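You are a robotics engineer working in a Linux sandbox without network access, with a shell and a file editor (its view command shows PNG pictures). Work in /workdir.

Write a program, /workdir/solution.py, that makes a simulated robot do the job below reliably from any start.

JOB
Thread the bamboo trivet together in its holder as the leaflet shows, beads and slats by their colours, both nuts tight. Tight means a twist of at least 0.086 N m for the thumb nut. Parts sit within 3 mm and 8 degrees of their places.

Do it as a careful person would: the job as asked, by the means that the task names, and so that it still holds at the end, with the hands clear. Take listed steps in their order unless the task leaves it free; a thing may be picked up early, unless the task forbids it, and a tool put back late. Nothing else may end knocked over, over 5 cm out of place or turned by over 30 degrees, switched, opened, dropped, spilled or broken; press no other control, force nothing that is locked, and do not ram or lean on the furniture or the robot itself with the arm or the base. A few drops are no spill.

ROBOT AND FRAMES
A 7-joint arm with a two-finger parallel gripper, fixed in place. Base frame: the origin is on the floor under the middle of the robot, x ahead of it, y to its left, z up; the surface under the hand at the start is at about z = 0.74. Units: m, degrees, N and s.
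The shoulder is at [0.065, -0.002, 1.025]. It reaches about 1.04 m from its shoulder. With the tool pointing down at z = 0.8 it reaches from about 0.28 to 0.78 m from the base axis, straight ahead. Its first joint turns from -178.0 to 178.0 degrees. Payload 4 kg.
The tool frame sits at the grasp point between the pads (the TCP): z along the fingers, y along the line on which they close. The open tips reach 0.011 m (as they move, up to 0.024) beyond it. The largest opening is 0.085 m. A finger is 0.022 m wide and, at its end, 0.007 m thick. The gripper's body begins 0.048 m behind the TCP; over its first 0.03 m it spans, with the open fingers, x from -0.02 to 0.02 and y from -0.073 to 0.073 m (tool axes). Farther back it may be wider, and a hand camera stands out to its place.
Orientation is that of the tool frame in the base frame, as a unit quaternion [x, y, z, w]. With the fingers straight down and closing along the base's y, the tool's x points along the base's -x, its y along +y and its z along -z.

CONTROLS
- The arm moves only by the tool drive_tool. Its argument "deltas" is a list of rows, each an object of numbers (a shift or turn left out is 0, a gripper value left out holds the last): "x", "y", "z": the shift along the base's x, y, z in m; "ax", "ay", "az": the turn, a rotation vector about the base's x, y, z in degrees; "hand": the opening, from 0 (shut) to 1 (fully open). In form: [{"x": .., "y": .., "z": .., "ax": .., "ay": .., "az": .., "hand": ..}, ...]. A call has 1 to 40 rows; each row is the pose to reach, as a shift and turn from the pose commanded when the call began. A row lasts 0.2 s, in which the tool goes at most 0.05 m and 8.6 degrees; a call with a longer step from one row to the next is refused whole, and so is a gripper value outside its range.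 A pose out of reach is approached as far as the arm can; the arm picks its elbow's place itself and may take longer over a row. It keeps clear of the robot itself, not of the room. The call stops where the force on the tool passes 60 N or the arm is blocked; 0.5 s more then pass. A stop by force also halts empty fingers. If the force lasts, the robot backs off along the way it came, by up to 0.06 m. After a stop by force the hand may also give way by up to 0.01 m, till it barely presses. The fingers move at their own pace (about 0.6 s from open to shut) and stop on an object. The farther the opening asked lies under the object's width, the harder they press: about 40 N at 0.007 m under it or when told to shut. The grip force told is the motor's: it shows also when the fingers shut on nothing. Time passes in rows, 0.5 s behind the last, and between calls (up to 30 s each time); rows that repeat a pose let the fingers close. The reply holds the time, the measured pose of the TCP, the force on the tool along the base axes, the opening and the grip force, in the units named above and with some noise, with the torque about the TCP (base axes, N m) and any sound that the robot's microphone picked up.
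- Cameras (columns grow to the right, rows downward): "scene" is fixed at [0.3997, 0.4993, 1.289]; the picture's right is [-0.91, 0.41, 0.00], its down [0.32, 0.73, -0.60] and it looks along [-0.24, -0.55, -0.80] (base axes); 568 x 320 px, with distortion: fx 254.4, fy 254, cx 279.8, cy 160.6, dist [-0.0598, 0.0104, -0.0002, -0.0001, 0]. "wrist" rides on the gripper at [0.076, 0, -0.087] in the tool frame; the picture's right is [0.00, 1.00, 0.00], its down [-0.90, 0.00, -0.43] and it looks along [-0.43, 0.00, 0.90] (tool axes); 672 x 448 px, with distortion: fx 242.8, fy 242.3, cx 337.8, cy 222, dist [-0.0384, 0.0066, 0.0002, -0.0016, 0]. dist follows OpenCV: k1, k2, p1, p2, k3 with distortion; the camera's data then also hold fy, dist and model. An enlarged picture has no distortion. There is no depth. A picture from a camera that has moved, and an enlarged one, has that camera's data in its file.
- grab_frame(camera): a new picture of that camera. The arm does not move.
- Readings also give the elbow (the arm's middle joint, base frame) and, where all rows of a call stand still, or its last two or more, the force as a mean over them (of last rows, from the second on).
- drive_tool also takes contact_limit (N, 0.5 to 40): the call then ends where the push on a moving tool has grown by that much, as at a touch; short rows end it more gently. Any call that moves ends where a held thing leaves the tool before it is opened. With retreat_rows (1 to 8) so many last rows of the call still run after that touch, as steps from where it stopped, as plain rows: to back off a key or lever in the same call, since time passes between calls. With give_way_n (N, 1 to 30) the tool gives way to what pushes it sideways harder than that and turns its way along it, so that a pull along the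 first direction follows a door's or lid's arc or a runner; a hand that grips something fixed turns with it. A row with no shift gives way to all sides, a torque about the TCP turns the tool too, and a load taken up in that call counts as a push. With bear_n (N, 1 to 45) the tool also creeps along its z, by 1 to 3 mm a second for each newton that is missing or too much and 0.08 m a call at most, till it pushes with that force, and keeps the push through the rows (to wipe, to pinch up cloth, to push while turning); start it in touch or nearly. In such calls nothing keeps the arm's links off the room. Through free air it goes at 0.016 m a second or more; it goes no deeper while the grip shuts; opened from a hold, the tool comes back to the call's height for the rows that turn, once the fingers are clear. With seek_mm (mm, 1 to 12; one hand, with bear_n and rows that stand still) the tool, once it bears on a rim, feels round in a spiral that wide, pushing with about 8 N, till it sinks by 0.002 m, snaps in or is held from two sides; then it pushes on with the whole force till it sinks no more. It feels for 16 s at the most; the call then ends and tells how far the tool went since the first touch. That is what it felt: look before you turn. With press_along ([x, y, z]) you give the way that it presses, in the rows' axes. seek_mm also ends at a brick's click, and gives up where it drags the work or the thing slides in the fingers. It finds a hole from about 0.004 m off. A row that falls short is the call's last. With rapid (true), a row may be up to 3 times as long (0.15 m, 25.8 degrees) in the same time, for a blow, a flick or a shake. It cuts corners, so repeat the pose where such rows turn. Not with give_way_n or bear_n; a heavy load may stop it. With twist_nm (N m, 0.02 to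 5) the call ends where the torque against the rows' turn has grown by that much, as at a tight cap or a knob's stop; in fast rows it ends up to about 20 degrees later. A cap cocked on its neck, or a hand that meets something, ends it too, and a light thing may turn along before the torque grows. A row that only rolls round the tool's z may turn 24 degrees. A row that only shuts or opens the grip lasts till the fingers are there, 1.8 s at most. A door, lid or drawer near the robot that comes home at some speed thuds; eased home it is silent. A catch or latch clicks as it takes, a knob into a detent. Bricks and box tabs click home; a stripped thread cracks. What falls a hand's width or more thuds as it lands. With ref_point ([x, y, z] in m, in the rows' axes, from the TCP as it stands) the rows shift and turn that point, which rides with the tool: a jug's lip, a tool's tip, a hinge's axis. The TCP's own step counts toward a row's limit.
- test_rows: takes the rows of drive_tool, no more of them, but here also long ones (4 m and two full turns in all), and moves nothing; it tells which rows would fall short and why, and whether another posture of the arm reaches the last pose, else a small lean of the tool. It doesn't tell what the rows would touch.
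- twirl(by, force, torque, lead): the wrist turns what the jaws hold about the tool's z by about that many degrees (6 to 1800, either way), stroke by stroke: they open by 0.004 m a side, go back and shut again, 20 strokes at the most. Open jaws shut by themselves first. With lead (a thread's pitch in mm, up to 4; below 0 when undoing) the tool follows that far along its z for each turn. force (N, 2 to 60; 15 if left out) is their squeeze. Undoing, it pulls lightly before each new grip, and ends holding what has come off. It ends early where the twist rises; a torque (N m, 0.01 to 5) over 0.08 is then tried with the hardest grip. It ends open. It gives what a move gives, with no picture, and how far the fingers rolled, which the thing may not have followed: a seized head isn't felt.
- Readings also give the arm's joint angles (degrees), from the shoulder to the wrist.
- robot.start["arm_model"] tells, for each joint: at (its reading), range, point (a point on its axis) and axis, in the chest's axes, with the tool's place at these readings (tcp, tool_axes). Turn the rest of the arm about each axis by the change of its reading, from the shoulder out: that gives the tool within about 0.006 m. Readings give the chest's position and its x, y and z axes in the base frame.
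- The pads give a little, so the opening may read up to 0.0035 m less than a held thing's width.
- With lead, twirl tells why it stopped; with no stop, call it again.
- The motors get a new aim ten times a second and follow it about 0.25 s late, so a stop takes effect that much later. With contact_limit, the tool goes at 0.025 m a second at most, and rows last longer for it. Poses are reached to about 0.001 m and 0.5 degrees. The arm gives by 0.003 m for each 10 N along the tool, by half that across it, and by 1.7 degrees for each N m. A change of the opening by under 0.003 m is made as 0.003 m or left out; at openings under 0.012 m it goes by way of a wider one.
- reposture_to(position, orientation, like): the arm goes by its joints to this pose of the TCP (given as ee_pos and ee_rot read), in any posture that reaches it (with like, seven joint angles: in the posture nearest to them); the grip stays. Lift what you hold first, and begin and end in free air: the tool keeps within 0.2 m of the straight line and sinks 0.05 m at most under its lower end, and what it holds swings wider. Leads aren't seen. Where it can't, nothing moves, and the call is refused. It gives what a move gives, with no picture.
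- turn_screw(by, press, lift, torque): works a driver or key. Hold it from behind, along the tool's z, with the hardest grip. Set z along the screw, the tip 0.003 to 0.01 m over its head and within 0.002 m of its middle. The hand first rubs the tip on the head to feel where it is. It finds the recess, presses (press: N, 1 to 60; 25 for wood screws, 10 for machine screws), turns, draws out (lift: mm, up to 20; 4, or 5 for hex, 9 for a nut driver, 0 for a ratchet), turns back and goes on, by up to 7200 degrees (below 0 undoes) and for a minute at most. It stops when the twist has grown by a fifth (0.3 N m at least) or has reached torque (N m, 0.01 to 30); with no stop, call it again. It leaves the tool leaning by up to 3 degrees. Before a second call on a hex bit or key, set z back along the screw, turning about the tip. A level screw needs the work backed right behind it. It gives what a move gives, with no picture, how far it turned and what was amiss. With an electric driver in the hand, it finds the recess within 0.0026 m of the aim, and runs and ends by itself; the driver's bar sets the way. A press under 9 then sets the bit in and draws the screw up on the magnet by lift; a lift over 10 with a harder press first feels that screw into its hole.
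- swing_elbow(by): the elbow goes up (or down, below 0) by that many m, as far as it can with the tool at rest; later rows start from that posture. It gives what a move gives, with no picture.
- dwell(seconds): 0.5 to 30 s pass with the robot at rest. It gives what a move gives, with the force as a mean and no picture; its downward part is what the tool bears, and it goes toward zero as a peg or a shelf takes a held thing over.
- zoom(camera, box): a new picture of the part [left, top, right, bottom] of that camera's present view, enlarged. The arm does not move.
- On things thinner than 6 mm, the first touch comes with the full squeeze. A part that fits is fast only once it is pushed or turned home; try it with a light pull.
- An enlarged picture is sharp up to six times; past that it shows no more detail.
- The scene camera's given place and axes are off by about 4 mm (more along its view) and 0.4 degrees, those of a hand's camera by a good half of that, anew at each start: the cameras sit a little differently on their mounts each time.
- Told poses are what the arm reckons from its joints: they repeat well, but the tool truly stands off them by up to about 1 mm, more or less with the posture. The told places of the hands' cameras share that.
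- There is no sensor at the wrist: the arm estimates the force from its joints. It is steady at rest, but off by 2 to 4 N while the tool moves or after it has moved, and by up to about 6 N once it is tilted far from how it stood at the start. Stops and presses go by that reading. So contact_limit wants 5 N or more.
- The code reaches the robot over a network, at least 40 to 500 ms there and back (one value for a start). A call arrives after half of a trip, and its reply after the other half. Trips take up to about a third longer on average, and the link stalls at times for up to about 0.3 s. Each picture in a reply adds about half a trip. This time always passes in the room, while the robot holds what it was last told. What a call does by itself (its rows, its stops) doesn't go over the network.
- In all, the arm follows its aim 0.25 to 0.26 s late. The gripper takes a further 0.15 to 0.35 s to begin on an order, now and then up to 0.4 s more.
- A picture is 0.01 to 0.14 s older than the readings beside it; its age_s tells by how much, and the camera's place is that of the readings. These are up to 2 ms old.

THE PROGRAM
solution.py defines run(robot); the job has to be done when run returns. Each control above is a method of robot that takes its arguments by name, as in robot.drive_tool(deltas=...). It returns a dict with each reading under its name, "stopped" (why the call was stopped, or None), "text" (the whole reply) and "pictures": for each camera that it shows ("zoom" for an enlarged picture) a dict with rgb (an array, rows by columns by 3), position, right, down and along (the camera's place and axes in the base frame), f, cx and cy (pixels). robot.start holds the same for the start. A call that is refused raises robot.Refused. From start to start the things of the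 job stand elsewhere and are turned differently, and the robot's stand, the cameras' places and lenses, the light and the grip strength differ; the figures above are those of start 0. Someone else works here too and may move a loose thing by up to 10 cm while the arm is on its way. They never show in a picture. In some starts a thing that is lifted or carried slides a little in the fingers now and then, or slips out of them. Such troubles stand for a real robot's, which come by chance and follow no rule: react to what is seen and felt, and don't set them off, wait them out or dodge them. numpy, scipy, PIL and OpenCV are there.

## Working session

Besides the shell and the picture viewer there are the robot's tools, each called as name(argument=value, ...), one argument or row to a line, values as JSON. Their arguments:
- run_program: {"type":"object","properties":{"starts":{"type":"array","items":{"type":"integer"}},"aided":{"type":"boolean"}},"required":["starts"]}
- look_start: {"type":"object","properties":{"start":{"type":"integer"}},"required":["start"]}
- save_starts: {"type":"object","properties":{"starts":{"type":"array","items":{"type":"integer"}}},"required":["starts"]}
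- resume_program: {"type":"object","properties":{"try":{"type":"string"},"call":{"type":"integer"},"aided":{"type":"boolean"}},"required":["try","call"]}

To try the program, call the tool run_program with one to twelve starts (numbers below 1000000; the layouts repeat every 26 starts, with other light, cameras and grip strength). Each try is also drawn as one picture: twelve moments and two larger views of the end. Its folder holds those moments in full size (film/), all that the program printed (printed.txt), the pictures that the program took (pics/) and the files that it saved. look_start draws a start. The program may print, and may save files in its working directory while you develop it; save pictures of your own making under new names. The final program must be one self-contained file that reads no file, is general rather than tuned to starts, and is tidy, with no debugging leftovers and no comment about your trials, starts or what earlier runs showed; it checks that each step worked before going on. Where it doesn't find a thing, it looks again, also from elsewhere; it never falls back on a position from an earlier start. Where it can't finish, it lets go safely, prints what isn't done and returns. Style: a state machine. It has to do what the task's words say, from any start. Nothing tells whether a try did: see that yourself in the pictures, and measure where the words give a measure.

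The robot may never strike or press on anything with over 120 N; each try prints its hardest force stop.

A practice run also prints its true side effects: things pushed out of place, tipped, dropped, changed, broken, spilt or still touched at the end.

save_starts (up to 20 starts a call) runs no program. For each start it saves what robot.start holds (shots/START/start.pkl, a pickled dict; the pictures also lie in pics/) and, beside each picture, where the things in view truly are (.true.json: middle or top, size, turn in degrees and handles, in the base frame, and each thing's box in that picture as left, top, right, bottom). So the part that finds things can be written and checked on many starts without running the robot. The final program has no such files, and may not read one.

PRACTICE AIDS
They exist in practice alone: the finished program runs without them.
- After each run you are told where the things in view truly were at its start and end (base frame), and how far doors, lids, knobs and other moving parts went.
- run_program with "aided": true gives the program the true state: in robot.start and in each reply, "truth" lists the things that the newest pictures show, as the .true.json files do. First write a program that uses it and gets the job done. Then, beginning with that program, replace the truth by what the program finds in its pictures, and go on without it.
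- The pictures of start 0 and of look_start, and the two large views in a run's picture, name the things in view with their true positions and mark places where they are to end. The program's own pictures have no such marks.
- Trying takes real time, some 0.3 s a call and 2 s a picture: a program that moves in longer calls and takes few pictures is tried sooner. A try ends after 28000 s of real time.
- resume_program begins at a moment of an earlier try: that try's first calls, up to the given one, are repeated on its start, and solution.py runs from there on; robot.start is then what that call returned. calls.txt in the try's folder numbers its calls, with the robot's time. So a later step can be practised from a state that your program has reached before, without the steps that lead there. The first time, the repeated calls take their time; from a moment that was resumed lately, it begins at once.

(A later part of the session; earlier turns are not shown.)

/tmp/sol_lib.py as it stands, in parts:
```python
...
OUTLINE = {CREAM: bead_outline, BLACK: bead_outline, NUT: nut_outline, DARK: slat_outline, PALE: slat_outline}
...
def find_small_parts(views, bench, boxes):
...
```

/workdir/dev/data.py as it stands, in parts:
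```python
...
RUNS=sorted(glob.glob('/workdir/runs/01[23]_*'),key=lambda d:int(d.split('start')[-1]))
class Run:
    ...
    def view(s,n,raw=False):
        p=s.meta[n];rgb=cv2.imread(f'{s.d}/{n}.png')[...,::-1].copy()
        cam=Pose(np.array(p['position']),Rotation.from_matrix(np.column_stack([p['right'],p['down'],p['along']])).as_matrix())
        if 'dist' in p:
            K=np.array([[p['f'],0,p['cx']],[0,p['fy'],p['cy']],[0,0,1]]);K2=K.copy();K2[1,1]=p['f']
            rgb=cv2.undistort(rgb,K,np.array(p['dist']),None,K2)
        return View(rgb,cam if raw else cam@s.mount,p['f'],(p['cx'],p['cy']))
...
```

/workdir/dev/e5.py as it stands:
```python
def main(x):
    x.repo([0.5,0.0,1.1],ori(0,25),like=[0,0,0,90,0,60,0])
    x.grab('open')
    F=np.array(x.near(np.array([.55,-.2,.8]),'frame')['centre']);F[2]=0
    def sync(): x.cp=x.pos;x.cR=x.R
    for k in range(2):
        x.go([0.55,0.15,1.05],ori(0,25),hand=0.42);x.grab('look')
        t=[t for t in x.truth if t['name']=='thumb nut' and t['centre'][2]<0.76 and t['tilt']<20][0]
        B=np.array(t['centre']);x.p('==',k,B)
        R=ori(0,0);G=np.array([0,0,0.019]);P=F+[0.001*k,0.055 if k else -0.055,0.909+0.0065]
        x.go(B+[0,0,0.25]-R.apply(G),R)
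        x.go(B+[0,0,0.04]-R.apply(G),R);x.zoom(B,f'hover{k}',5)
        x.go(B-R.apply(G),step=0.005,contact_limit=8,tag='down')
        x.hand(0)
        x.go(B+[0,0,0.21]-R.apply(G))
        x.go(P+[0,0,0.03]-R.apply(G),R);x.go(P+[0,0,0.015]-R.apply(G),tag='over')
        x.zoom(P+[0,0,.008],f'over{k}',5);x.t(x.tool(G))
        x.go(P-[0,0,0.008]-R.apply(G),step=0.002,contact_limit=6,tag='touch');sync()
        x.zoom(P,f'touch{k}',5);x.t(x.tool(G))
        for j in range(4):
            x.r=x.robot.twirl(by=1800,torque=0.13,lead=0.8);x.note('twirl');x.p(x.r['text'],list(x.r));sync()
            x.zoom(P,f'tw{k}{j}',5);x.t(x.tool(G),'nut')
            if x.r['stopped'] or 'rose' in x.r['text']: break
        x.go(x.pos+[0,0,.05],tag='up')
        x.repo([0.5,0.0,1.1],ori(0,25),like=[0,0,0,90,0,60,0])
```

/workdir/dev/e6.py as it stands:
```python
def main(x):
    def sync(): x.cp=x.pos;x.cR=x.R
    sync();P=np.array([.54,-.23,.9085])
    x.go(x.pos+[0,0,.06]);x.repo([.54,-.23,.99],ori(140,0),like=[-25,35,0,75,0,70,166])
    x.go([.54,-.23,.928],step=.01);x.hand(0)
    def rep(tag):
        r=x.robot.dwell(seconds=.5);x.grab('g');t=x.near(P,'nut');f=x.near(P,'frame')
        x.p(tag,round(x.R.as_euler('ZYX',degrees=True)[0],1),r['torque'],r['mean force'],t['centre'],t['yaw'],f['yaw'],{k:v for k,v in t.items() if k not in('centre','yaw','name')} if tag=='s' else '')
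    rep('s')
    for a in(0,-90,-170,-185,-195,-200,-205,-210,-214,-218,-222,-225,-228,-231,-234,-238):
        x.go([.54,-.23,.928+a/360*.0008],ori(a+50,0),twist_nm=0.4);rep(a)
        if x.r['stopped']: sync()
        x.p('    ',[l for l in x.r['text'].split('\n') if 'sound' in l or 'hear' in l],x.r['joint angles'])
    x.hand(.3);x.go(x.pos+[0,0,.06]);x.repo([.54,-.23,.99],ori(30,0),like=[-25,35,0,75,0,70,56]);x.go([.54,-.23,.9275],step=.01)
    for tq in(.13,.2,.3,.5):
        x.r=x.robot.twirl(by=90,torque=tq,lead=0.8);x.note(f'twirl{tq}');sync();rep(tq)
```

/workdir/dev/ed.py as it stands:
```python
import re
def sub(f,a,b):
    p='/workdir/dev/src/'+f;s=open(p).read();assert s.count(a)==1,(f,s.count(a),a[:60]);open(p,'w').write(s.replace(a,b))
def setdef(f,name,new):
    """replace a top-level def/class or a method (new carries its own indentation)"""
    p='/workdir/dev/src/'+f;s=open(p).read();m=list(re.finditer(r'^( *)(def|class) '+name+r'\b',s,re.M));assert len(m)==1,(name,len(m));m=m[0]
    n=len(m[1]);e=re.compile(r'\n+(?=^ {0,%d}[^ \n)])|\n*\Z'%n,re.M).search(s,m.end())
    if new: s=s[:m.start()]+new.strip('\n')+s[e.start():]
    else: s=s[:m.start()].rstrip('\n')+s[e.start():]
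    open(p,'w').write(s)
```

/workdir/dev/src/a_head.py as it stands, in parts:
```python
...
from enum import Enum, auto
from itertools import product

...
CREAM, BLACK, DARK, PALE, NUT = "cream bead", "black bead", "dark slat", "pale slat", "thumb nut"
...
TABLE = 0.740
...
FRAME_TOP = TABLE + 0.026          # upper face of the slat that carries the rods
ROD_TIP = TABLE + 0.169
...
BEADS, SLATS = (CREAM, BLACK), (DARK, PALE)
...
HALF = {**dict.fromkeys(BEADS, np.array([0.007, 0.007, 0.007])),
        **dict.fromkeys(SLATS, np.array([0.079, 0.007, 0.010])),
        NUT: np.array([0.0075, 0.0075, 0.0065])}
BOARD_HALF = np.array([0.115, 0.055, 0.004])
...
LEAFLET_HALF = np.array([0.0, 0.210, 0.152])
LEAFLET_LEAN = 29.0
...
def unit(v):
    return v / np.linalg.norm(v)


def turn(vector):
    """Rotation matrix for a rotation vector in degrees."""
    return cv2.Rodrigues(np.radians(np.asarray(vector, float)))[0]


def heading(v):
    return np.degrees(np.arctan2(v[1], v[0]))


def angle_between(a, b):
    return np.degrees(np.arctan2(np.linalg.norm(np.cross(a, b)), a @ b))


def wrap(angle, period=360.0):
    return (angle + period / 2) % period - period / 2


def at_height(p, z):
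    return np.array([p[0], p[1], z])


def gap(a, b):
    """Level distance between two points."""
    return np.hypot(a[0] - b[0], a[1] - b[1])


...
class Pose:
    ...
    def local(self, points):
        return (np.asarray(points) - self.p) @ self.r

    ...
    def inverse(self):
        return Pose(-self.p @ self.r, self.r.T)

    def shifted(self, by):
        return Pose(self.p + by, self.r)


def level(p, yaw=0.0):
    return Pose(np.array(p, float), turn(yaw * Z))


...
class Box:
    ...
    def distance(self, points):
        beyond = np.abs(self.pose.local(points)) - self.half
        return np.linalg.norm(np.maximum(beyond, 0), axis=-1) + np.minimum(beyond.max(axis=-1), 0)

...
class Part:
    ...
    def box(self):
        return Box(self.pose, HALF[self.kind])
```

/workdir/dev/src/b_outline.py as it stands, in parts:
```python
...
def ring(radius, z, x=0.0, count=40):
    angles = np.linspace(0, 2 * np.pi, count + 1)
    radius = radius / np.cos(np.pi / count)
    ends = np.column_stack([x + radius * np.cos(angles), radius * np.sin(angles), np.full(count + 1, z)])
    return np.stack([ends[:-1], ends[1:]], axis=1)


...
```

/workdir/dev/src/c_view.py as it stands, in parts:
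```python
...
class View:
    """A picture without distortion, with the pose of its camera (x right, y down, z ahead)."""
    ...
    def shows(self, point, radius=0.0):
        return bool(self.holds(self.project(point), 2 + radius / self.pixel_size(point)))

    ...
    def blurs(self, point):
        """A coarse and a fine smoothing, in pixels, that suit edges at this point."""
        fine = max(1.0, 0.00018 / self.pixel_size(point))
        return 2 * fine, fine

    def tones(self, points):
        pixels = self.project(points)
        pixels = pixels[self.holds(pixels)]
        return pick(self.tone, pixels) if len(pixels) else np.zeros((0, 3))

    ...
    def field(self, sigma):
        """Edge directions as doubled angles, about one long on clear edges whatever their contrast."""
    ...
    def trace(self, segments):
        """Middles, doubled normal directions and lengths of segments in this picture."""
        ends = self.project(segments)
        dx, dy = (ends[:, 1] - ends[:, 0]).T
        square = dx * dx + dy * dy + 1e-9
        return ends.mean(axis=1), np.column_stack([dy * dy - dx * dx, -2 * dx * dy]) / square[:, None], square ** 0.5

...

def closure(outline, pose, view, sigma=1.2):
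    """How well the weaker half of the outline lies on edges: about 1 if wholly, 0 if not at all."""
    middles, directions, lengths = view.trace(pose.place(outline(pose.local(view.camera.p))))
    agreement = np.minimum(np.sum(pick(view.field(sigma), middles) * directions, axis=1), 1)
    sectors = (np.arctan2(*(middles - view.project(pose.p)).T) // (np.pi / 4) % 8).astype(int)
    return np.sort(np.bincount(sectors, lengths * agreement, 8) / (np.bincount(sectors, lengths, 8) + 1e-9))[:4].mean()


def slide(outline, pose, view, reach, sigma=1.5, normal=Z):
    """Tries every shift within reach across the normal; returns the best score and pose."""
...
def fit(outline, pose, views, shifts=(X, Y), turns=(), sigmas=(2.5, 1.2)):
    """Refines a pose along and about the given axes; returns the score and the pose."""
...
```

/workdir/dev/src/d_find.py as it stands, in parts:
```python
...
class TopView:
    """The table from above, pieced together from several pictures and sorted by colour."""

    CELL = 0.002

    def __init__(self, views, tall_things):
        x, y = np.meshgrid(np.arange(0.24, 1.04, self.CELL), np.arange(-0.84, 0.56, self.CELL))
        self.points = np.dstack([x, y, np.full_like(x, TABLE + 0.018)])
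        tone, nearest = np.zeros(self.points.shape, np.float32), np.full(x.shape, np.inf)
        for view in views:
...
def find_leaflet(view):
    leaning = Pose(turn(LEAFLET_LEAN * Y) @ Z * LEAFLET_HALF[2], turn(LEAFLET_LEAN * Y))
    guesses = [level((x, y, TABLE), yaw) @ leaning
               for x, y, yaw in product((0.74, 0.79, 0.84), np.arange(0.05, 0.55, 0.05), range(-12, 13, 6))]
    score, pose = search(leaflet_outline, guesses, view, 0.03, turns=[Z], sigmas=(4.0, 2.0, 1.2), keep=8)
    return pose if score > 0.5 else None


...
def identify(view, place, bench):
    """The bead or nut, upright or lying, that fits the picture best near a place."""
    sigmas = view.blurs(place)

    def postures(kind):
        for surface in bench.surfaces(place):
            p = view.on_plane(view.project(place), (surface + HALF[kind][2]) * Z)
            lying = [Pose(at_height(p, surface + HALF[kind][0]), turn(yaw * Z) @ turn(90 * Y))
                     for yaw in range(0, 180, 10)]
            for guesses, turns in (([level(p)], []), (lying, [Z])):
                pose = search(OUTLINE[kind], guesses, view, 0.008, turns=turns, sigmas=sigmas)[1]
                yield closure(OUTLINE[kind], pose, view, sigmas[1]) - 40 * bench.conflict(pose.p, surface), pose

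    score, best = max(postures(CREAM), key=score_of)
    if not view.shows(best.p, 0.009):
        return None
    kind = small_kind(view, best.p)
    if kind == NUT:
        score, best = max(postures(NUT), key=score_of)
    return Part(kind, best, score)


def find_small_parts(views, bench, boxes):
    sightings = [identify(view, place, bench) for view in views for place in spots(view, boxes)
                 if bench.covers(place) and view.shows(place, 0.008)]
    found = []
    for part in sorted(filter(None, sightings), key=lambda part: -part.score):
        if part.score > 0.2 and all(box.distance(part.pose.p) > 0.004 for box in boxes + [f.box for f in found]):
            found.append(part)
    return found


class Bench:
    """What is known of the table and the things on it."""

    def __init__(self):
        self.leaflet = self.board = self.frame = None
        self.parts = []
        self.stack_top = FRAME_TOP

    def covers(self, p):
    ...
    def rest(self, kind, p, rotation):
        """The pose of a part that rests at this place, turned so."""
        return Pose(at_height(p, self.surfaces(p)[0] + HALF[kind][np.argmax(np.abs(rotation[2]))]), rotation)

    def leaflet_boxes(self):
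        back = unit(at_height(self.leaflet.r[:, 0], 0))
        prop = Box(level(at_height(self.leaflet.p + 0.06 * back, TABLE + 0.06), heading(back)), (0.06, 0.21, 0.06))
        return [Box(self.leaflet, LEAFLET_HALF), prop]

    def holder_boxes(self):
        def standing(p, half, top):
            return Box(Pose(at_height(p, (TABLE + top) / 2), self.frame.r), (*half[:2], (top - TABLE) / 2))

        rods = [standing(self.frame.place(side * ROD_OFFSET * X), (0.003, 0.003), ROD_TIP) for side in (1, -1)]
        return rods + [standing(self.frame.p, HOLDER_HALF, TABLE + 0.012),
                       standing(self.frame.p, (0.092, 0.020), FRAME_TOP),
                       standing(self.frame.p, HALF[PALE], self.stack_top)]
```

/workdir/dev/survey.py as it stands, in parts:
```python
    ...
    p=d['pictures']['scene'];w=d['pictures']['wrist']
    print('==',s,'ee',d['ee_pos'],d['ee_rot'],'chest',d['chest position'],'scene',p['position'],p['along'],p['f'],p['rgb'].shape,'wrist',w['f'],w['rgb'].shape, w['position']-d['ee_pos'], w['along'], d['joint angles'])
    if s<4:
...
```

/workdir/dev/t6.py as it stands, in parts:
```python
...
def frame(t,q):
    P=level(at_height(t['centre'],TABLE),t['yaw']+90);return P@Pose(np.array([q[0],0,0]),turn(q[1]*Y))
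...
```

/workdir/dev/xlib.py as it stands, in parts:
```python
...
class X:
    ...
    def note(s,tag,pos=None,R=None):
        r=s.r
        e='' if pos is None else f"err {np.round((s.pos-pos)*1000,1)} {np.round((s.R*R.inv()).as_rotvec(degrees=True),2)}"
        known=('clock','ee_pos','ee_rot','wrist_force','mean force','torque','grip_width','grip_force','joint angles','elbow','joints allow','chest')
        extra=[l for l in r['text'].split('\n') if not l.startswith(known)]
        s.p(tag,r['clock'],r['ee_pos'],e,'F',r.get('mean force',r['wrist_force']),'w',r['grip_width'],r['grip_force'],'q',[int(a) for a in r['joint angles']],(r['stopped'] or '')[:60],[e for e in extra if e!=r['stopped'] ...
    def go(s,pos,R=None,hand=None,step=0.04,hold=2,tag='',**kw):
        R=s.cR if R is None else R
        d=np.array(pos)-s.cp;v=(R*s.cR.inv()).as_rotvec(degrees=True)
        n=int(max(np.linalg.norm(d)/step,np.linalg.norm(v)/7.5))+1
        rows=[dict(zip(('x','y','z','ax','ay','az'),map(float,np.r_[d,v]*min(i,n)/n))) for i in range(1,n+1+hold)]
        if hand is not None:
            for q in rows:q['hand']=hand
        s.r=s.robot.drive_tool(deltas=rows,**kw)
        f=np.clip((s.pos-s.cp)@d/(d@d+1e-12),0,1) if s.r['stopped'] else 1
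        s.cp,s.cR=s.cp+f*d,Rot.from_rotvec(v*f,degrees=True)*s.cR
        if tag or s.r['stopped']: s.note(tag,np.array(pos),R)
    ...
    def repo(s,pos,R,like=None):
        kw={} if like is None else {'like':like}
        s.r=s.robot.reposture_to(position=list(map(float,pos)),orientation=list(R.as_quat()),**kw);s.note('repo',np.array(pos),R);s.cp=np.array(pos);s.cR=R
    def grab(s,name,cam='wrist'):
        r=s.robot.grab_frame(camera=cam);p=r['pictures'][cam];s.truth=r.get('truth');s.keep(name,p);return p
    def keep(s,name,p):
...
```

```bash
cd /workdir/dev; python3 - <<'EOF'
from ed import *
setdef('c_view.py','search','''
def search(outline, guesses, views, reach, shifts=(X, Y), turns=(), sigmas=None, keep=2, normal=Z):
    """Slides every guess over the first picture and refines the best ones; returns a score and a pose."""
    sigmas = sigmas or views[0].blurs(guesses[0].p)
    rough = sorted((slide(outline, guess, views[0], reach, sigmas[0], normal) for guess in guesses), key=score_of)
    return max((fit(outline, pose, views, shifts, turns, sigmas) for _, pose in rough[-keep:]), key=score_of)
''')
sub('d_find.py','guesses, view, 0.03','guesses, [view], 0.03')
sub('d_find.py','guesses, view, 0.008, turns=turns, sigmas=sigmas','guesses, [view], 0.008, turns=turns')
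sub('d_find.py','''    sigmas = view.blurs(place)

    def postures''','''    def postures''')
sub('d_find.py','pose, view, sigmas[1])','pose, view)')
sub('c_view.py','def closure(outline, pose, view, sigma=1.2):','def closure(outline, pose, view):')
sub('c_view.py','pick(view.field(sigma), middles) * directions, axis=1), 1)','pick(view.field(view.blurs(pose.p)[1]), middles) * directions, axis=1), 1)')
sub('d_find.py','''                       standing(self.frame.p, HALF[PALE], self.stack_top)]
''','''                       standing(self.frame.p, HALF[PALE], self.stack_top)]

    def board_boxes(self):
        pegs = product(np.linspace(-0.09, 0.09, 5), (-0.025, 0.025), [0.007])
        return [Box(self.board, BOARD_HALF)] + [Box(level(self.board.place(p)), (0.0015, 0.0015, 0.003)) for p in pegs]

    def borders(self):
        """The walls to the right and behind, and the neighbour's things to the left."""
        y = self.frame.p[1]
        return [Box(level((0.6, y - 0.59, 1.2)), (1.0, 0.1, 0.6)), Box(level((1.13, y, 1.2)), (0.1, 2.0, 0.6)),
                Box(level((0.6, y + 1.01, TABLE)), (0.4, 0.3, 0.12))]

    def large_boxes(self):
        return self.leaflet_boxes() + self.holder_boxes() + [part.box for part in self.parts if part.kind in SLATS]

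    def obstacles(self, apart_from=None):
        loose = [part.box for part in self.parts if part is not apart_from]
        return loose + self.holder_boxes() + self.board_boxes() + self.leaflet_boxes() + self.borders()
''')
sub('d_find.py','part.score > 0.2 and','part.score > 0.33 and')
sub('d_find.py','''class Bench:''','''def with_closed_end(nut, view):
    """The nut's pose with z toward its closed end, judged by the end that faces the camera."""
    side = np.sign(nut.local(view.camera.p)[2])
    middle, face = (np.median(view.tones(nut.place(ring(r, side * HALF[NUT][2]).mean(axis=1)))[:, 0])
                    for r in (0.0018, 0.0042))

    def mouth(_eye):
        return ring(0.0028, side * HALF[NUT][2], count=24)

    is_open = middle < face - 0.15 and slide(mouth, nut, view, 0.001, view.blurs(nut.p)[0])[0] > 0.4
    return nut if is_open == (side < 0) else Pose(nut.p, nut.r @ turn(180 * X))


class Bench:''')
sub('a_head.py','''        return Box(self.pose, HALF[self.kind])
''','''        return Box(self.pose, HALF[self.kind])

    @property
    def turns_needed(self):
        """How many quarter turns in the hand it takes till the part stands as it is threaded."""
        up = self.pose.r[2]
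        if self.kind in SLATS:
            return (1, 2, 0)[np.argmax(np.abs(up))]
        return 1 if abs(up[2]) < 0.7 else 2 * int(self.kind == NUT and up[2] < 0)
''')
EOF
cat > src/e_arm.py <<'EOF'
# ------------------------------------------------------------------------------------ the arm

FULL_OPENING = 0.085
FINGERTIP = 0.024                  # beyond the TCP, with the fingers nearly shut
PAD_HALF = 0.011
TRAVEL_HEIGHT = ROD_TIP + 0.085


class Mishap(Exception):
    """A step did not go as planned."""


def attitude(yaw, tilt=0.0, roll=0.0):
    """The hand pointing down with its camera toward yaw; a tilt above 0 brings the camera on top."""
    return turn(yaw * Z) @ turn(roll * X) @ turn(-tilt * Y) @ turn(180 * X)


def attitude_angles(rotation):
    yaw, roll, pitch = Rotation.from_matrix(rotation @ turn(180 * X)).as_euler("ZXY", degrees=True)
    return np.array([yaw, -pitch, roll])


def camera_pose(picture):
    axes = np.column_stack([picture["right"], picture["down"], picture["along"]])
    return Pose(np.array(picture["position"]), Rotation.from_matrix(axes).as_matrix())


class Arm:
    """Moves the hand through absolute poses and takes pictures with its camera."""

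    UPPER_ARM, FOREARM, HAND = 0.4208, 0.3143, 0.3095

    def __init__(self, robot):
        self.robot, self.reply = robot, robot.start
        self.aim = self.pose
        self.lens = robot.start["pictures"]["wrist"]
        self.mount = self.pose.inverse() @ camera_pose(self.lens)
        self.mount_error = level((0, 0, 0))
        joints = robot.start["arm_model"]["point"]
        self.shoulder = at_height(joints[0], joints[1][2]) + robot.start["chest position"]

    @property
    def pose(self):
        return Pose(np.array(self.reply["ee_pos"]), Rotation.from_quat(self.reply["ee_rot"]).as_matrix())

    @property
    def holding(self):
        return self.reply["grip_force"] > 5 and 0.008 < self.reply["grip_width"] < 0.025

    def call(self, control, **arguments):
        self.reply = {**self.reply, **getattr(self.robot, control)(**arguments)}
        return self.reply

    def bearing(self, p):
        return heading(p - self.shoulder)

    def wrist(self, tool):
        return tool.p - self.HAND * tool.r[:, 2] - self.shoulder

    def reaches(self, tool):
        wrist = self.wrist(tool)
        span = np.linalg.norm(wrist)
        if not 0.285 < span < 0.718 or np.hypot(*wrist[:2]) < 0.2:
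            return False
        bend = np.arccos((span ** 2 + self.UPPER_ARM ** 2 - self.FOREARM ** 2) / (2 * span * self.UPPER_ARM))
        elbow = turn(np.degrees(bend) * unit(np.cross(wrist, Z))) @ wrist * self.UPPER_ARM / span
        twist = wrap(attitude_angles(tool.r)[0] - heading(wrist))
        return angle_between(wrist - elbow, tool.r[:, 2]) < 110 and abs(twist) < 150

    def above(self, tool):
        """The nearest pose at travel height, in the same attitude, that the arm reaches."""
        raised = Pose(at_height(tool.p, max(tool.p[2], TRAVEL_HEIGHT)), tool.r)
        outward = unit(at_height(self.wrist(tool), 0))
        options = (raised.shifted(outward * by) for by in sorted(np.arange(-0.16, 0.12, 0.01), key=abs))
        return next(filter(self.reaches, options), raised)

    def path(self, start, goal, step):
        """Poses along a straight line, turning the way that keeps the last joint within its range."""
        ends = np.array([attitude_angles(pose.r) for pose in (start, goal)])
        bearings = np.array([heading(self.wrist(pose)) for pose in (start, goal)])
        ends[:, 0] = bearings + wrap(ends[:, 0] - bearings)
        count = int(max(np.linalg.norm(goal.p - start.p) / step, np.linalg.norm(ends[1] - ends[0]) / 7.0)) + 1
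        return [Pose(p, attitude(*angles))
                for p, angles in zip(np.linspace(start.p, goal.p, count + 1), np.linspace(*ends, count + 1))][1:]

    def move(self, *goals, step=0.04, opening=None, limit=None):
        """Goes through the goals. With a force limit, returns whether a touch ended the move."""
        poses = [pose for start, goal in zip((self.aim,) + goals, goals) for pose in self.path(start, goal, step)]
        hand = {} if opening is None else {"hand": opening / FULL_OPENING}
        guard = {} if limit is None else {"contact_limit": limit}
        for first in range(0, len(poses), 24):
            chunk = poses[first:first + 24]
            rows = [{**self.row(pose), **hand} for pose in chunk + chunk[-1:]]
            stopped = self.call("drive_tool", deltas=rows, **guard)["stopped"]
            if stopped:
                self.aim = self.pose
                if limit is None:
                    raise Mishap(stopped)
                return True
            self.aim = chunk[-1]
        self.follow(0.35)
        return False

    def row(self, pose):
        rotation = Rotation.from_matrix(pose.r @ self.aim.r.T).as_rotvec(degrees=True)
        return dict(zip(("x", "y", "z", "ax", "ay", "az"), map(float, (*(pose.p - self.aim.p), *rotation))))

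    def follow(self, share):
        """Draws the reckoned aim toward the measured pose, so that no offset builds up between them."""
        error = np.array(list(self.row(self.pose).values()))
        if np.linalg.norm(error[:3]) > 0.004 or np.linalg.norm(error[3:]) > 2:
            share = 1.0
        self.aim = Pose(self.aim.p + share * error[:3], turn(share * error[3:]) @ self.aim.r)

    def is_at(self, tool):
        return np.linalg.norm(self.pose.p - tool.p) < 0.004 and np.trace(self.pose.r.T @ tool.r) > 2.998

    def reposture(self, tool):
        bearing = heading(self.wrist(tool))
        like = [bearing, 20, 0, 90, 0, 60, wrap(attitude_angles(tool.r)[0] - bearing)]
        self.call("reposture_to", position=tool.p.tolist(), like=list(map(float, like)),
                  orientation=Rotation.from_matrix(tool.r).as_quat().tolist())
        self.aim = tool if self.is_at(tool) else self.pose

    def rise(self):
        if self.aim.p[2] < TRAVEL_HEIGHT - 0.005:
            self.move(self.above(self.aim))

    def travel(self, goal, opening=None):
        """Goes to travel height over the goal, and there into a posture with the elbow up."""
        over = self.above(goal)
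        self.move(self.above(self.aim), over, opening=opening)
        joints = np.abs(self.reply["joint angles"])
        if not self.is_at(over) or joints[2] > 40 or joints[4] > 130 or joints[6] > 165:
            self.reposture(over)
        if not self.is_at(over):
            raise Mishap("the arm fell short of its goal")

    def go(self, goal, opening=None):
        if gap(self.aim.p, goal.p) > 0.012 or np.trace(self.aim.r.T @ goal.r) < 2.98:
            self.travel(goal, opening)
        self.move(goal, opening=opening)

    def open_to(self, opening):
        self.call("drive_tool", deltas=[{"hand": opening / FULL_OPENING}] * 3)

    def shut(self):
        self.open_to(0.0)

    def zoom(self, box):
        picture = self.call("zoom", camera="wrist", box=[int(round(edge)) for edge in box])["pictures"]["zoom"]
        return View(np.asarray(picture["rgb"]), camera_pose(picture) @ self.mount_error,
                    picture["f"], (picture["cx"], picture["cy"]))

    def look(self, point, radius):
        """An enlarged picture that takes in a ball round the point."""
        q = (self.pose @ self.mount @ self.mount_error).local(point)
        offset = q[:2] / q[2]
        square, (k1, k2) = offset @ offset, self.lens["dist"][:2]
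        middle = self.lens["f"] * offset * (1 + k1 * square + k2 * square ** 2) + (self.lens["cx"], self.lens["cy"])
        size = np.array(self.lens["rgb"].shape[1::-1])
        half = size * np.clip(self.lens["f"] * radius / q[2] / size[1], 1 / 12, 1 / 2.1)
        middle = np.clip(middle, half, size - half)
        return self.zoom((*(middle - half), *(middle + half)))

    def wide_look(self):
        picture = self.call("grab_frame", camera="wrist")["pictures"]["wrist"]
        f, fy, cx, cy = (self.lens[key] for key in ("f", "fy", "cx", "cy"))
        lens, ideal = (np.array([[f, 0, cx], [0, down, cy], [0, 0, 1]]) for down in (fy, f))
        rgb = cv2.undistort(np.asarray(picture["rgb"]), lens, np.array(self.lens["dist"]), None, ideal)
        return View(rgb, camera_pose(picture) @ self.mount_error, f, (cx, cy))


EOF
cat > src/f_plan.py <<'EOF'
# ----------------------------------------------------------------------------------- planning

# With these tilts a part is threaded; a bead's puts the camera straight over its bore.
WORKING_TILT = {**dict.fromkeys(BEADS, 37), **dict.fromkeys(SLATS, 0), NUT: 0}
TURNING_TILTS = (52, -38)          # a quarter turn apart, and both clear of the table
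HOVER = 0.04


@dataclass(eq=False)
class Hold:
    tool: Pose
    opening: float

    @property
    def hover(self):
        return self.tool.shifted(HOVER * Z)


def hand_balls(opening):
    """Middles and radii of balls that fill the hand and the wrist, in the tool frame."""
    w = 500 * opening
    half = [(x, w + 3.75, z, 3.75) for x in (-8, 0, 8) for z in (20.5, 13, 6, -1, -9)]
    half += [(x, y, z, r) for x in (-6, 6) for y, z, r in
             ((w + 8, 4, 7), (w + 13, -8, 8), (w + 22, -30, 13), (46, -46, 14), (56, -62, 14), (54, -80, 14))]
    half += [(0, 25, -68, 20), (55, 28, -155, 24)]
    middle = [(0, 0, -68, 20), (83, 0, -101, 21), (55, 0, -122, 14), (-38, 0, -100, 22), (55, 0, -155, 24)]
    middle += [(0, 0, -115, 42)] + [(0, 0, z, 47) for z in range(-150, -320, -40)]
    balls = np.vstack([half, np.multiply(half, (1, -1, 1, 1)), middle]) / 1000
    return balls[:, :3], balls[:, 3]


def grasp(part, yaw, tilt, roll=0.0, ahead=0.0):
    """The tool pose that takes a resting part as low as the fingertips may go."""
    rotation = attitude(yaw, tilt, roll)
    depth = min(np.abs(part.pose.r[2]) @ HALF[part.kind] - 0.0023, 0.007)
    across = -0.0065 * np.clip(tilt / 37, -1.15, 1.15)
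    droop = max(-rotation[2] @ (x - across, y, 0) for x in (-PAD_HALF, PAD_HALF) for y in (-0.02, 0.02))
    along = FINGERTIP + (depth - droop) / rotation[2, 2]
    return Pose(part.pose.p + turn(yaw * Z) @ X * ahead - rotation @ (across, 0, along), rotation)


class Planner:
    """Chooses hand poses that the arm reaches without touching anything."""

    def __init__(self, arm, bench):
        self.arm, self.bench = arm, bench

    def fits(self, hold, boxes, margin):
        """Whether the hand can come down to this pose from travel height."""
        if not (self.arm.reaches(hold.tool) and self.arm.reaches(hold.hover)):
            return False
        middles, radii = hand_balls(hold.opening)
        way = np.vstack([np.linspace(hold.tool.p, hold.hover.p, 3),
                         np.linspace(hold.hover.p, self.arm.above(hold.hover).p, 5)[1:]])
        middles = middles @ hold.tool.r.T + way[:, None]
        if np.min(middles[0, :, 2] - radii) < TABLE + 0.001:
            return False
        radii = radii + np.where(radii > 0.01, 0.004 + 2 * margin, margin)
        nearest_first = sorted(boxes, key=lambda box: gap(box.pose.p, hold.tool.p))
        return all(np.all(box.distance(middles) > radii) for box in nearest_first)

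    def yaws(self, part):
        """Headings of the hand from which a part can be gripped, the easiest first."""
        bearing = self.arm.bearing(part.pose.p)
        x, y, z = part.pose.r.T
        if part.kind in SLATS:
            options = heading(z if part.turns_needed == 2 else y) + np.array([90, -90])
        elif part.turns_needed == 1:
            options = heading(z) + np.array([0, 180])
        else:
            options = bearing + np.arange(-150, 151, 10)
        return sorted(options, key=lambda yaw: abs(wrap(yaw - bearing)))

    def useful_grasps(self, part):
        """Grasps from which the part can be threaded, or else turned a quarter nearer to that."""
        if not part.turns_needed:
            return [grasp(part, yaw, WORKING_TILT[part.kind]) for yaw in self.yaws(part)]
        options = []
        for ahead, yaw, (tilt, after) in product((0, 0.003, -0.003), self.yaws(part), permutations(TURNING_TILTS)):
            turned = attitude(yaw, after) @ attitude(yaw, tilt).T @ part.pose.r
            if Part(part.kind, Pose(part.pose.p, turned)).turns_needed < part.turns_needed:
                options.append(grasp(part, yaw, tilt, ahead=ahead))
        return options

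    def carrying_grasps(self, part):
        """Grasps that only serve to bring the part to a better place."""
        long = part.kind in SLATS and part.turns_needed != 1
        rolls = (0, 8, -8, 16, -16, 24, -24) if long else (0,)
        aheads = (0, 0.025, -0.025, 0.05, -0.05) if long else (0, 0.003, -0.003)
        options = sorted(product(self.yaws(part), (0, 20, -20, 37, -37, 52), rolls, aheads),
                         key=lambda option: np.abs(option[1:]) @ (1, 4, 800))
        return [grasp(part, *option) for option in options]

    def hold(self, part, grasps, boxes):
        """The first of the grasps that has room, with a wide opening if possible."""
        width = 0.020 if part.kind in SLATS and part.turns_needed == 2 else 0.015
        for slack, margin in ((0.016, 0.004), (0.009, 0.003), (0.007, 0.0005)):
            for tool in grasps:
                if self.fits(Hold(tool, width + slack), boxes, margin):
                    return Hold(tool, width + slack)
        return None

    def pick(self, parts):
        """The part that is best taken next and the hold to take it with, or None."""
        for grasps in (self.useful_grasps, self.carrying_grasps):
            for part in sorted(parts, key=lambda part: (part.score < 0.45, part.turns_needed, -part.score)):
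                hold = self.hold(part, grasps(part), self.bench.obstacles(apart_from=part))
                if hold:
                    return part, hold
        return None

    def parking(self, kind, grip):
        """A free place, and a hold there, to set the held part down so that it is better to take."""
        boxes = self.bench.obstacles()
        yaw, tilt, _ = attitude_angles(self.arm.pose.r)
        postures = [squared(attitude(0, tilt + quarter) @ grip.r) for quarter in (0, 90, -90) if -50 < tilt + quarter < 70]
        posture = min(postures, key=lambda r: Part(kind, Pose(np.zeros(3), r)).turns_needed)
        start = self.arm.pose.p
        places = [np.array([x, self.bench.frame.p[1] + y, TABLE])
                  for x, y in product(np.arange(0.40, 0.73, 0.025), np.arange(-0.32, 0.58, 0.025))]
        for place in sorted(places, key=lambda p: gap(p, start) + 0.7 * abs(gap(p, self.arm.shoulder) - 0.55)):
            if any(box.distance(place) < 0.04 for box in boxes):
                continue
            for side in (0, 30, -30, 60, -60, 90, -90, 120, -120):
                part = Part(kind, self.bench.rest(kind, place, turn((self.arm.bearing(place) + side) * Z) @ posture))
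                spine = part.pose.place(np.outer(np.linspace(-1, 1, 9), HALF[kind] * X))
                hold = Hold(part.pose @ grip.inverse(), 0.032)
                if (all(box.distance(spine).min() > 0.03 for box in boxes)
                        and self.fits(Hold(hold.tool.shifted(0.004 * Z), hold.opening), boxes, 0.004)
                        and self.hold(part, self.useful_grasps(part), boxes)):
                    return part, hold
        return None

    def threading_yaw(self, tool_at, seat, yaws):
        """The first heading with which the hand has room from the rod's tip down to the seat."""
        boxes = [box for box in self.bench.obstacles() if gap(box.pose.p, seat) > 0.06]
        for yaw in yaws:
            if all(self.fits(Hold(tool_at(at_height(seat, z), yaw), 0.026), boxes, 0.002) for z in (seat[2], ROD_TIP)):
                return yaw
        return yaws[0]

    def vantage(self, target, eyes):
        """A tool pose that has the camera at one of the places and the target in plain view."""
        boxes = self.bench.obstacles()
        for eye, side, tilt in product(eyes, (0, 30, -30, 60, -60, 90, -90, 130, -130), (20, 37, 0, 55, 70, -20)):
            rotation = attitude(self.arm.bearing(eye) + side, tilt)
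            tool = Pose(eye - rotation @ self.arm.mount.p, rotation)
            x, y, z = (tool @ self.arm.mount).local(target)
            if abs(x) < 0.8 * z and -0.65 * z < y < -0.05 * z and self.fits(Hold(tool, 0.04), boxes, 0.012):
                return tool
        raise Mishap("no place to look from")


EOF
python3 - <<'EOF'
from ed import *
sub('a_head.py','import product','import permutations, product')
sub('a_head.py','''def heading(v):''','''def squared(rotation):
    """The nearest rotation that has one of its axes plumb."""
    axis = rotation[:, np.argmax(np.abs(rotation[2]))]
    return Rotation.align_vectors([Z], [axis * np.sign(axis[2])])[0].as_matrix() @ rotation


def heading(v):''')
EOF
cat > t11.py <<'EOF'
from data import *
import json,time
class Rb: pass
for n in range(26):
    T={}
    for f in glob.glob(f'/workdir/shots/{n}/pics/*.true.json'):
        j=json.load(open(f));j=j if isinstance(j,list) else j['things']
        for t in j: T[(t['name'],tuple(t['centre']))]=t
    for d in RUNS:
        if d.endswith(f'start{n}'):
            for t in Run(d).known:
                if all(gap(t['centre'],k[1])>.004 for k in T):T[(t['name'],tuple(t['centre']))]=t
    rb=Rb();rb.start=pickle.load(open(f'/workdir/shots/{n}/start.pkl','rb'));arm=Arm(rb);b=Bench();pl=Planner(arm,b)
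    lean=Pose(turn(LEAFLET_LEAN*Y)@Z*LEAFLET_HALF[2]-.095*X,turn(LEAFLET_LEAN*Y));b.leaflet=level((.9,.41,TABLE))@lean
    for t in T.values():
        c=np.array(t['centre'])
        if t['name']=='leaflet': b.leaflet=level(at_height(c,TABLE),t['yaw']+90)@lean
        elif t['name']=='bead board': b.board=level(at_height(c,.744),t['yaw']+90)
        elif t['name']=='trivet frame': b.frame=level(at_height(c,FRAME_TOP),90)
        elif t['name'] in HALF:
            p=Part(t['name'],level(c,t['yaw']));b.parts.append(p)
            if t['tilt']>45:
                r=[Run(d) for d in RUNS if d.endswith(f'start{n}')][0];vs=[v for v in(r.view(k) for k in r.meta if k[0]=='s' and 't' in k) if v.shows(c,.01)]
                p.pose=Pose(c,search(OUTLINE[p.kind],[Pose(c,turn(a*Z)@turn(90*Y)) for a in range(0,180,10)],vs[:1],.006,turns=[Z])[1].r)
    if b.frame is None: print(n,'no frame');continue
    o=[];t0=time.time()
    for p in b.parts:
      for flip in range(1+(p.kind==NUT and p.turns_needed)):
        if flip: p.pose=Pose(p.pose.p,p.pose.r@turn(180*X))
        h=pl.hold(p,pl.useful_grasps(p),b.obstacles(p));tag='U'
        if not h: h=pl.hold(p,pl.carrying_grasps(p),b.obstacles(p));tag='C'
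        if not h: o.append(f'NONE {p.kind} {p.pose.p}');continue
        a=attitude_angles(h.tool.r);a[0]=wrap(a[0]-arm.bearing(p.pose.p));g=h.tool.inverse()@p.pose;s=''
        if tag=='C' or p.turns_needed:
            arm.reply=dict(ee_pos=h.tool.p,ee_rot=Rotation.from_matrix(h.tool.r).as_quat());keep=b.parts;b.parts=[q for q in keep if q is not p];k=pl.parking(p.kind,g);b.parts=keep
            s=f'->{gap(k[0].pose.p,p.pose.p):.2f}/{k[0].turns_needed}' if k else '->NOPARK'
        if s or h.opening<.03: o.append(f'{tag}{p.kind[0]}{p.turns_needed}{a.round().astype(int)}x{g.p[0]*1000:.0f}w{h.opening*1000:.0f}{s}')
    print(n,len(b.parts),f'{time.time()-t0:.1f}s',*o)
EOF
python3 t11.py
```

```text
0 14 7.7s Ub1[ 56 -38   0]x4w31->NOPARK Uc1[81 52  0]x-7w31->NOPARK Cd0[-63  20   8]x-4w31->0.08/0 Ub0[ 0 37  0]x-6w24 Cp0[12 20  0]x-4w31->0.09/0 Ut0[40  0  0]x0w22 Ut1[ 54 -38   0]x7w31->NOPARK Ut1[54 52  0]x-7w31->NOPARKTraceback (most recent call last):
  File "/workdir/dev/t11.py", line 30, in <module>
    h=pl.hold(p,pl.useful_grasps(p),b.obstacles(p));tag='U'
                                    ~~~~~~~~~~~^^^
  File "/tmp/sol_lib.py", line 612, in obstacles
    return loose + self.holder_boxes() + self.board_boxes() + self.leaflet_boxes() + self.borders()
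                                         ~~~~~~~~~~~~~~~~^^
  File "/tmp/sol_lib.py", line 599, in board_boxes
    return [Box(self.board, BOARD_HALF)] + [Box(level(self.board.place(p)), (0.0015, 0.0015, 0.003)) for p in pegs]
                                                      ^^^^^^^^^^^^^^^^
AttributeError: 'NoneType' object has no attribute 'place'
```

```bash
cd /workdir/dev; python3 - <<'EOF'
from ed import *
sub('f_plan.py','''    across = -0.0065 * np.clip(tilt / 37, -1.15, 1.15)
''','''    across = -0.00011 * tilt if part.turns_needed else np.clip(-0.000175 * tilt, -0.007, 0.007)
''')
sub('f_plan.py','''                hold = Hold(part.pose @ grip.inverse(), 0.032)
                if (all(box.distance(spine).min() > 0.03 for box in boxes)
                        and self.fits(Hold(hold.tool.shifted(0.004 * Z), hold.opening), boxes, 0.004)
''','''                hold = Hold(part.pose @ grip.inverse(), 0.032)
                hold.tool.p[2] += max(0.0, TABLE + 0.0025 - hold.lowest)
                if (all(box.distance(spine).min() > 0.03 for box in boxes) and self.fits(hold, boxes, 0.004)
''')
sub('f_plan.py','''        return self.tool.shifted(HOVER * Z)
''','''        return self.tool.shifted(HOVER * Z)

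    @property
    def lowest(self):
        middles, radii = hand_balls(self.opening)
        return np.min(self.tool.place(middles)[:, 2] - radii)
''')
sub('f_plan.py','''        if np.min(middles[0, :, 2] - radii) < TABLE + 0.001:
            return False
''','')
sub('f_plan.py','''self.arm.reaches(hold.hover)):''','''self.arm.reaches(hold.hover) and hold.lowest > TABLE + 0.001):''')
sub('f_plan.py','yaw, tilt, _ = attitude_angles(self.arm.pose.r)','tilt = attitude_angles(self.arm.pose.r)[1]')
EOF
sed -i 's/b.leaflet=level((.9,.41,TABLE))@lean/b.leaflet=level((.9,.41,TABLE))@lean;b.board=level((.6,2,.744))/' t11.py; python3 t11.py
```

```text
0 14 0.4s Ub1[ 56 -38   0]x4w31->0.03/0 Uc1[81 52  0]x-6w31->0.03/0 Cd0[-63  20   8]x-4w31->0.08/0 Ub0[ 0 37  0]x-6w24 Cp0[12 20  0]x-4w31->0.09/0 Ut0[40  0  0]x0w22 Ut1[ 54 -38   0]x4w31->0.06/0 Ut1[54 52  0]x-6w31->0.04/0
1 13 0.2s Cp0[-65  20  24]x-4w31->0.21/0
2 14 0.5s Uc0[20 37  0]x-6w24 Ub0[20 37  0]x-6w24 Uc0[ 0 37  0]x-6w24 Cd0[-42  37   0]x-6w31->0.15/0 Ub0[-20  37   0]x-6w24 Ub0[ 0 37  0]x-6w24 Cp0[-53  37   0]x-6w31->0.08/0
3 14 0.4s Uc1[-8 52  0]x-8w22->0.12/0 Uc0[ 0 37  0]x-6w24 Cd0[-81   0   8]x-0w31->0.06/0 Ub0[ 0 37  0]x-6w24 Uc0[-10  37   0]x-6w24 Ub0[30 37  0]x-6w24 Cp0[-72  20  16]x-4w31->0.13/0
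4 no frame
5 14 0.1s Cp0[-58  37   0]x-6w31->0.09/0
6 14 0.5s Uc0[-10  37   0]x-6w24 Cd0[-57  20  16]x-4w31->0.22/0 Ub0[ 0 37  0]x-6w24 Cp0[-55   0   0]x25w31->0.05/0 Uc0[ 0 37  0]x-6w24 Uc0[-40  37   0]x-6w24 Cd0[20  0  0]x25w31->0.04/0 Ub0[ 0 37  0]x-6w24 Cp0[10 52  0]x-7w31->0.39/0
7 14 0.2s Ub0[ 0 37  0]x-6w24 Uc0[ 0 37  0]x-6w24 Cd0[-87   0   8]x-0w31->0.07/0 Ub0[ 0 37  0]x-6w24 Ub0[ 0 37  0]x-6w24 Cp0[ 69  20 -16]x-4w31->0.14/0
8 14 0.3s Ub0[ 0 37  0]x-6w24 Cp0[ 66  37 -16]x-6w31->0.14/0 Ut1[ 82 -38   0]x7w31->0.04/0 Ut1[-98 -38   0]x4w31->0.04/0
9 14 0.2s Ub0[ 0 37  0]x-6w24 Uc0[ 0 37  0]x-6w24 Ut0[0 0 0]x0w22
10 no frame
11 14 0.5s Cd0[-46  20   0]x-3w31->0.05/0 Ub1[ 74 -38   0]x4w31->0.04/0 Uc0[ 0 37  0]x-6w24 Uc0[ 0 37  0]x-6w24 Cd0[-54  37   0]x-6w31->0.14/0 Ub0[-10  37   0]x-6w24 Ub0[ 0 37  0]x-6w24 Cp0[-26  37   0]x-6w31->0.27/0
12 14 0.3s Uc0[ 0 37  0]x-6w24 Ub0[-20  37   0]x-6w24 Uc0[ 0 37  0]x-6w24 Ub0[ 0 37  0]x-6w24 Ub0[40 37  0]x-6w24 Ct1[70  0  0]x0w31->0.06/1 Ut1[-110  -38    0]x4w31->0.06/0 Ut1[ 20 -38   0]x7w31->0.17/0 Ct1[20  0  0]x3w31->0.17/1
13 14 0.2s Uc0[ 0 37  0]x-6w24 Uc0[20 37  0]x-6w24 Ub0[ 0 37  0]x-6w24 Ub0[ 0 37  0]x-6w24 Uc0[ 0 37  0]x-6w24 Ub0[ 0 37  0]x-6w24 Cp0[76  0 -8]x0w31->0.04/0
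14 14 0.2s Uc1[70 52  0]x-6w31->0.03/0 Ub0[ 0 37  0]x-6w24 Ub0[ 0 37  0]x-6w24 Cd0[-54  20   0]x-3w31->0.05/0 Ub0[ 0 37  0]x-6w24
15 14 0.2s Cd0[-48   0   0]x25w31->0.17/0 Cp0[63 20  0]x-3w31->0.06/0
16 14 0.3s Uc0[ 0 37  0]x-6w24 Uc0[ 0 37  0]x-6w24 Ub0[ 0 37  0]x-6w24 Cp0[-27  20   0]x-3w31->0.05/0 Ut0[0 0 0]x0w22 Ub0[ 0 37  0]x-6w24
17 14 0.4s NONE cream bead [0.77 0.17 0.75] Ub0[ 0 37  0]x-6w24 Ub0[-10  37   0]x-6w24 Uc0[ 0 37  0]x-6w24 Cd0[-58  20   0]x-4w31->0.18/0 Ub0[ 0 37  0]x-6w24 Cp0[-48  20   0]x-4w31->0.05/0
18 14 0.4s Ub0[ 0 37  0]x-6w24 Ub0[ 0 37  0]x-6w24 Uc0[ 0 37  0]x-6w24 Uc0[ 0 37  0]x-6w24 Ub0[ 0 37  0]x-6w24 Cp0[30 37  0]x-6w31->0.26/0 Ut0[0 0 0]x0w22
19 14 0.3s Cd0[-73   0   8]x0w31->0.04/0 Uc0[ 0 37  0]x-6w24 Cp0[-31  37   0]x-6w31->0.13/0 Ut0[0 0 0]x0w22
20 14 0.2s Ub0[-20  37   0]x-6w24 Uc0[ 0 37  0]x-6w24 Cd0[-33  20   0]x-4w31->0.06/0 Ub0[10 37  0]x-6w24 Cp0[-51  20   0]x-4w31->0.07/0 Ut1[-31 -38   0]x4w31->0.05/0 Ut1[-31  52   0]x-6w31->0.05/0
21 14 0.2s Cd0[-77  20   0]x-4w31->0.03/0 Cp0[-45  37   0]x-6w31->0.16/0 Ct0[0 0 0]x-3w31->0.07/0
22 12 0.2s Uc0[10 37  0]x-6w24 Ud0[-40   0   0]x0w22 Ub0[ 0 37  0]x-6w24 Ub0[ 0 37  0]x-6w24 Cp0[-34  20   0]x-3w31->0.07/0
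23 14 0.3s Ub0[30 37  0]x-6w24 Uc0[ 0 37  0]x-6w24 Cd0[85  0 -8]x-0w31->0.02/0 Cp0[ 4 20  0]x-4w31->0.08/0 Ut0[0 0 0]x0w22 Ut0[0 0 0]x0w22
24 14 0.4s Ub0[10 37  0]x-6w24 Uc0[10 37  0]x-6w24 Cd0[-59   0   0]x25w31->0.03/0 Ub0[-20  37   0]x-6w24 Ub0[20 37  0]x-6w24 Cp0[-52  37   0]x-6w31->0.15/0 Ut0[0 0 0]x0w22 Ut0[0 0 0]x0w22
25 13 0.2s Uc0[-20  37   0]x-6w22 Cp0[-45  37   0]x-6w31->0.10/0
```

```bash
cd /workdir/dev; python3 - <<'EOF'
from ed import *
sub('f_plan.py','+ way[:, None]','+ way[:, None] + margin * Z')
sub('f_plan.py','''            if any(box.distance(place) < 0.04 for box in boxes):''','''            if gap(place, self.arm.shoulder) > 0.68 or any(box.distance(place) < 0.04 for box in boxes):''')
sub('f_plan.py','(0, 20, -20, 37, -37, 52), rolls','(0, 10, 20, -20, 37, -37, 52), rolls')
EOF
sed -i "s/o.append(f'NONE {p.kind} {p.pose.p}')/o.append(f'NONE {p.kind} {p.pose.p} {p.pose.r[:,2]}')/" t11.py; python3 t11.py | grep -E 'NO|w2' | cut -c1-200
```

```text
17 14 0.2s NONE cream bead [0.77 0.17 0.75] [0.01 1.   0.  ] Cd0[-58  10   0]x-2w31->0.18/0 Cp0[-48  20   0]x-4w31->0.09/0
22 12 0.1s Ud0[-40   0   0]x0w22 Cp0[-34  20   0]x-3w31->0.12/0
25 13 0.1s Uc0[-20  37   0]x-6w24 Cp0[-45  37   0]x-6w31->0.15/0
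```

```bash
cd /workdir/dev; python3 - <<'EOF'
from ed import *
sub('f_plan.py','''        options = sorted(product(self.yaws(part), (0''','''        yaws = self.yaws(part)
        if part.turns_needed == 1 and part.kind not in SLATS:
            yaws += [yaw + 90 for yaw in yaws]
        options = sorted(product(yaws, (0''')
EOF
python3 t11.py | grep -E '^17' | cut -c1-200; python3 - <<'EOF'
from data import *
d=[d for d in RUNS if d.endswith('t17')][0];r=Run(d);b=Bench();b.leaflet,b.board,b.frame=[Pose(*q) for q in pickle.load(open(d+'/bench.pkl','rb'))]
for n in('B0','A0','s1t2'):
    for p in find_small_parts([r.view(n)],b,b.leaflet_boxes()):
        if p.turns_needed: print(n,p.kind,p.pose.p*1000,p.pose.r[:,2],p.score)
EOF
```

```text
17 14 0.2s Cc1[-14  10   0]x-4w24->0.17/1 Cd0[-58  10   0]x-2w31->0.18/0 Cp0[-48  20   0]x-4w31->0.09/0
B0 cream bead [769.35 171.14 747.  ] [ 1.   -0.03  0.  ] 0.7481633084174935
A0 cream bead [769.1  171.31 747.  ] [ 1.   -0.04  0.  ] 0.6283753856198377
s1t2 cream bead [771.15 169.13 747.  ] [0.01 1.   0.  ] 0.6576338209038339
s1t2 black bead [643.33 175.61 755.  ] [0.5  0.86 0.  ] 0.3363452615342306
```

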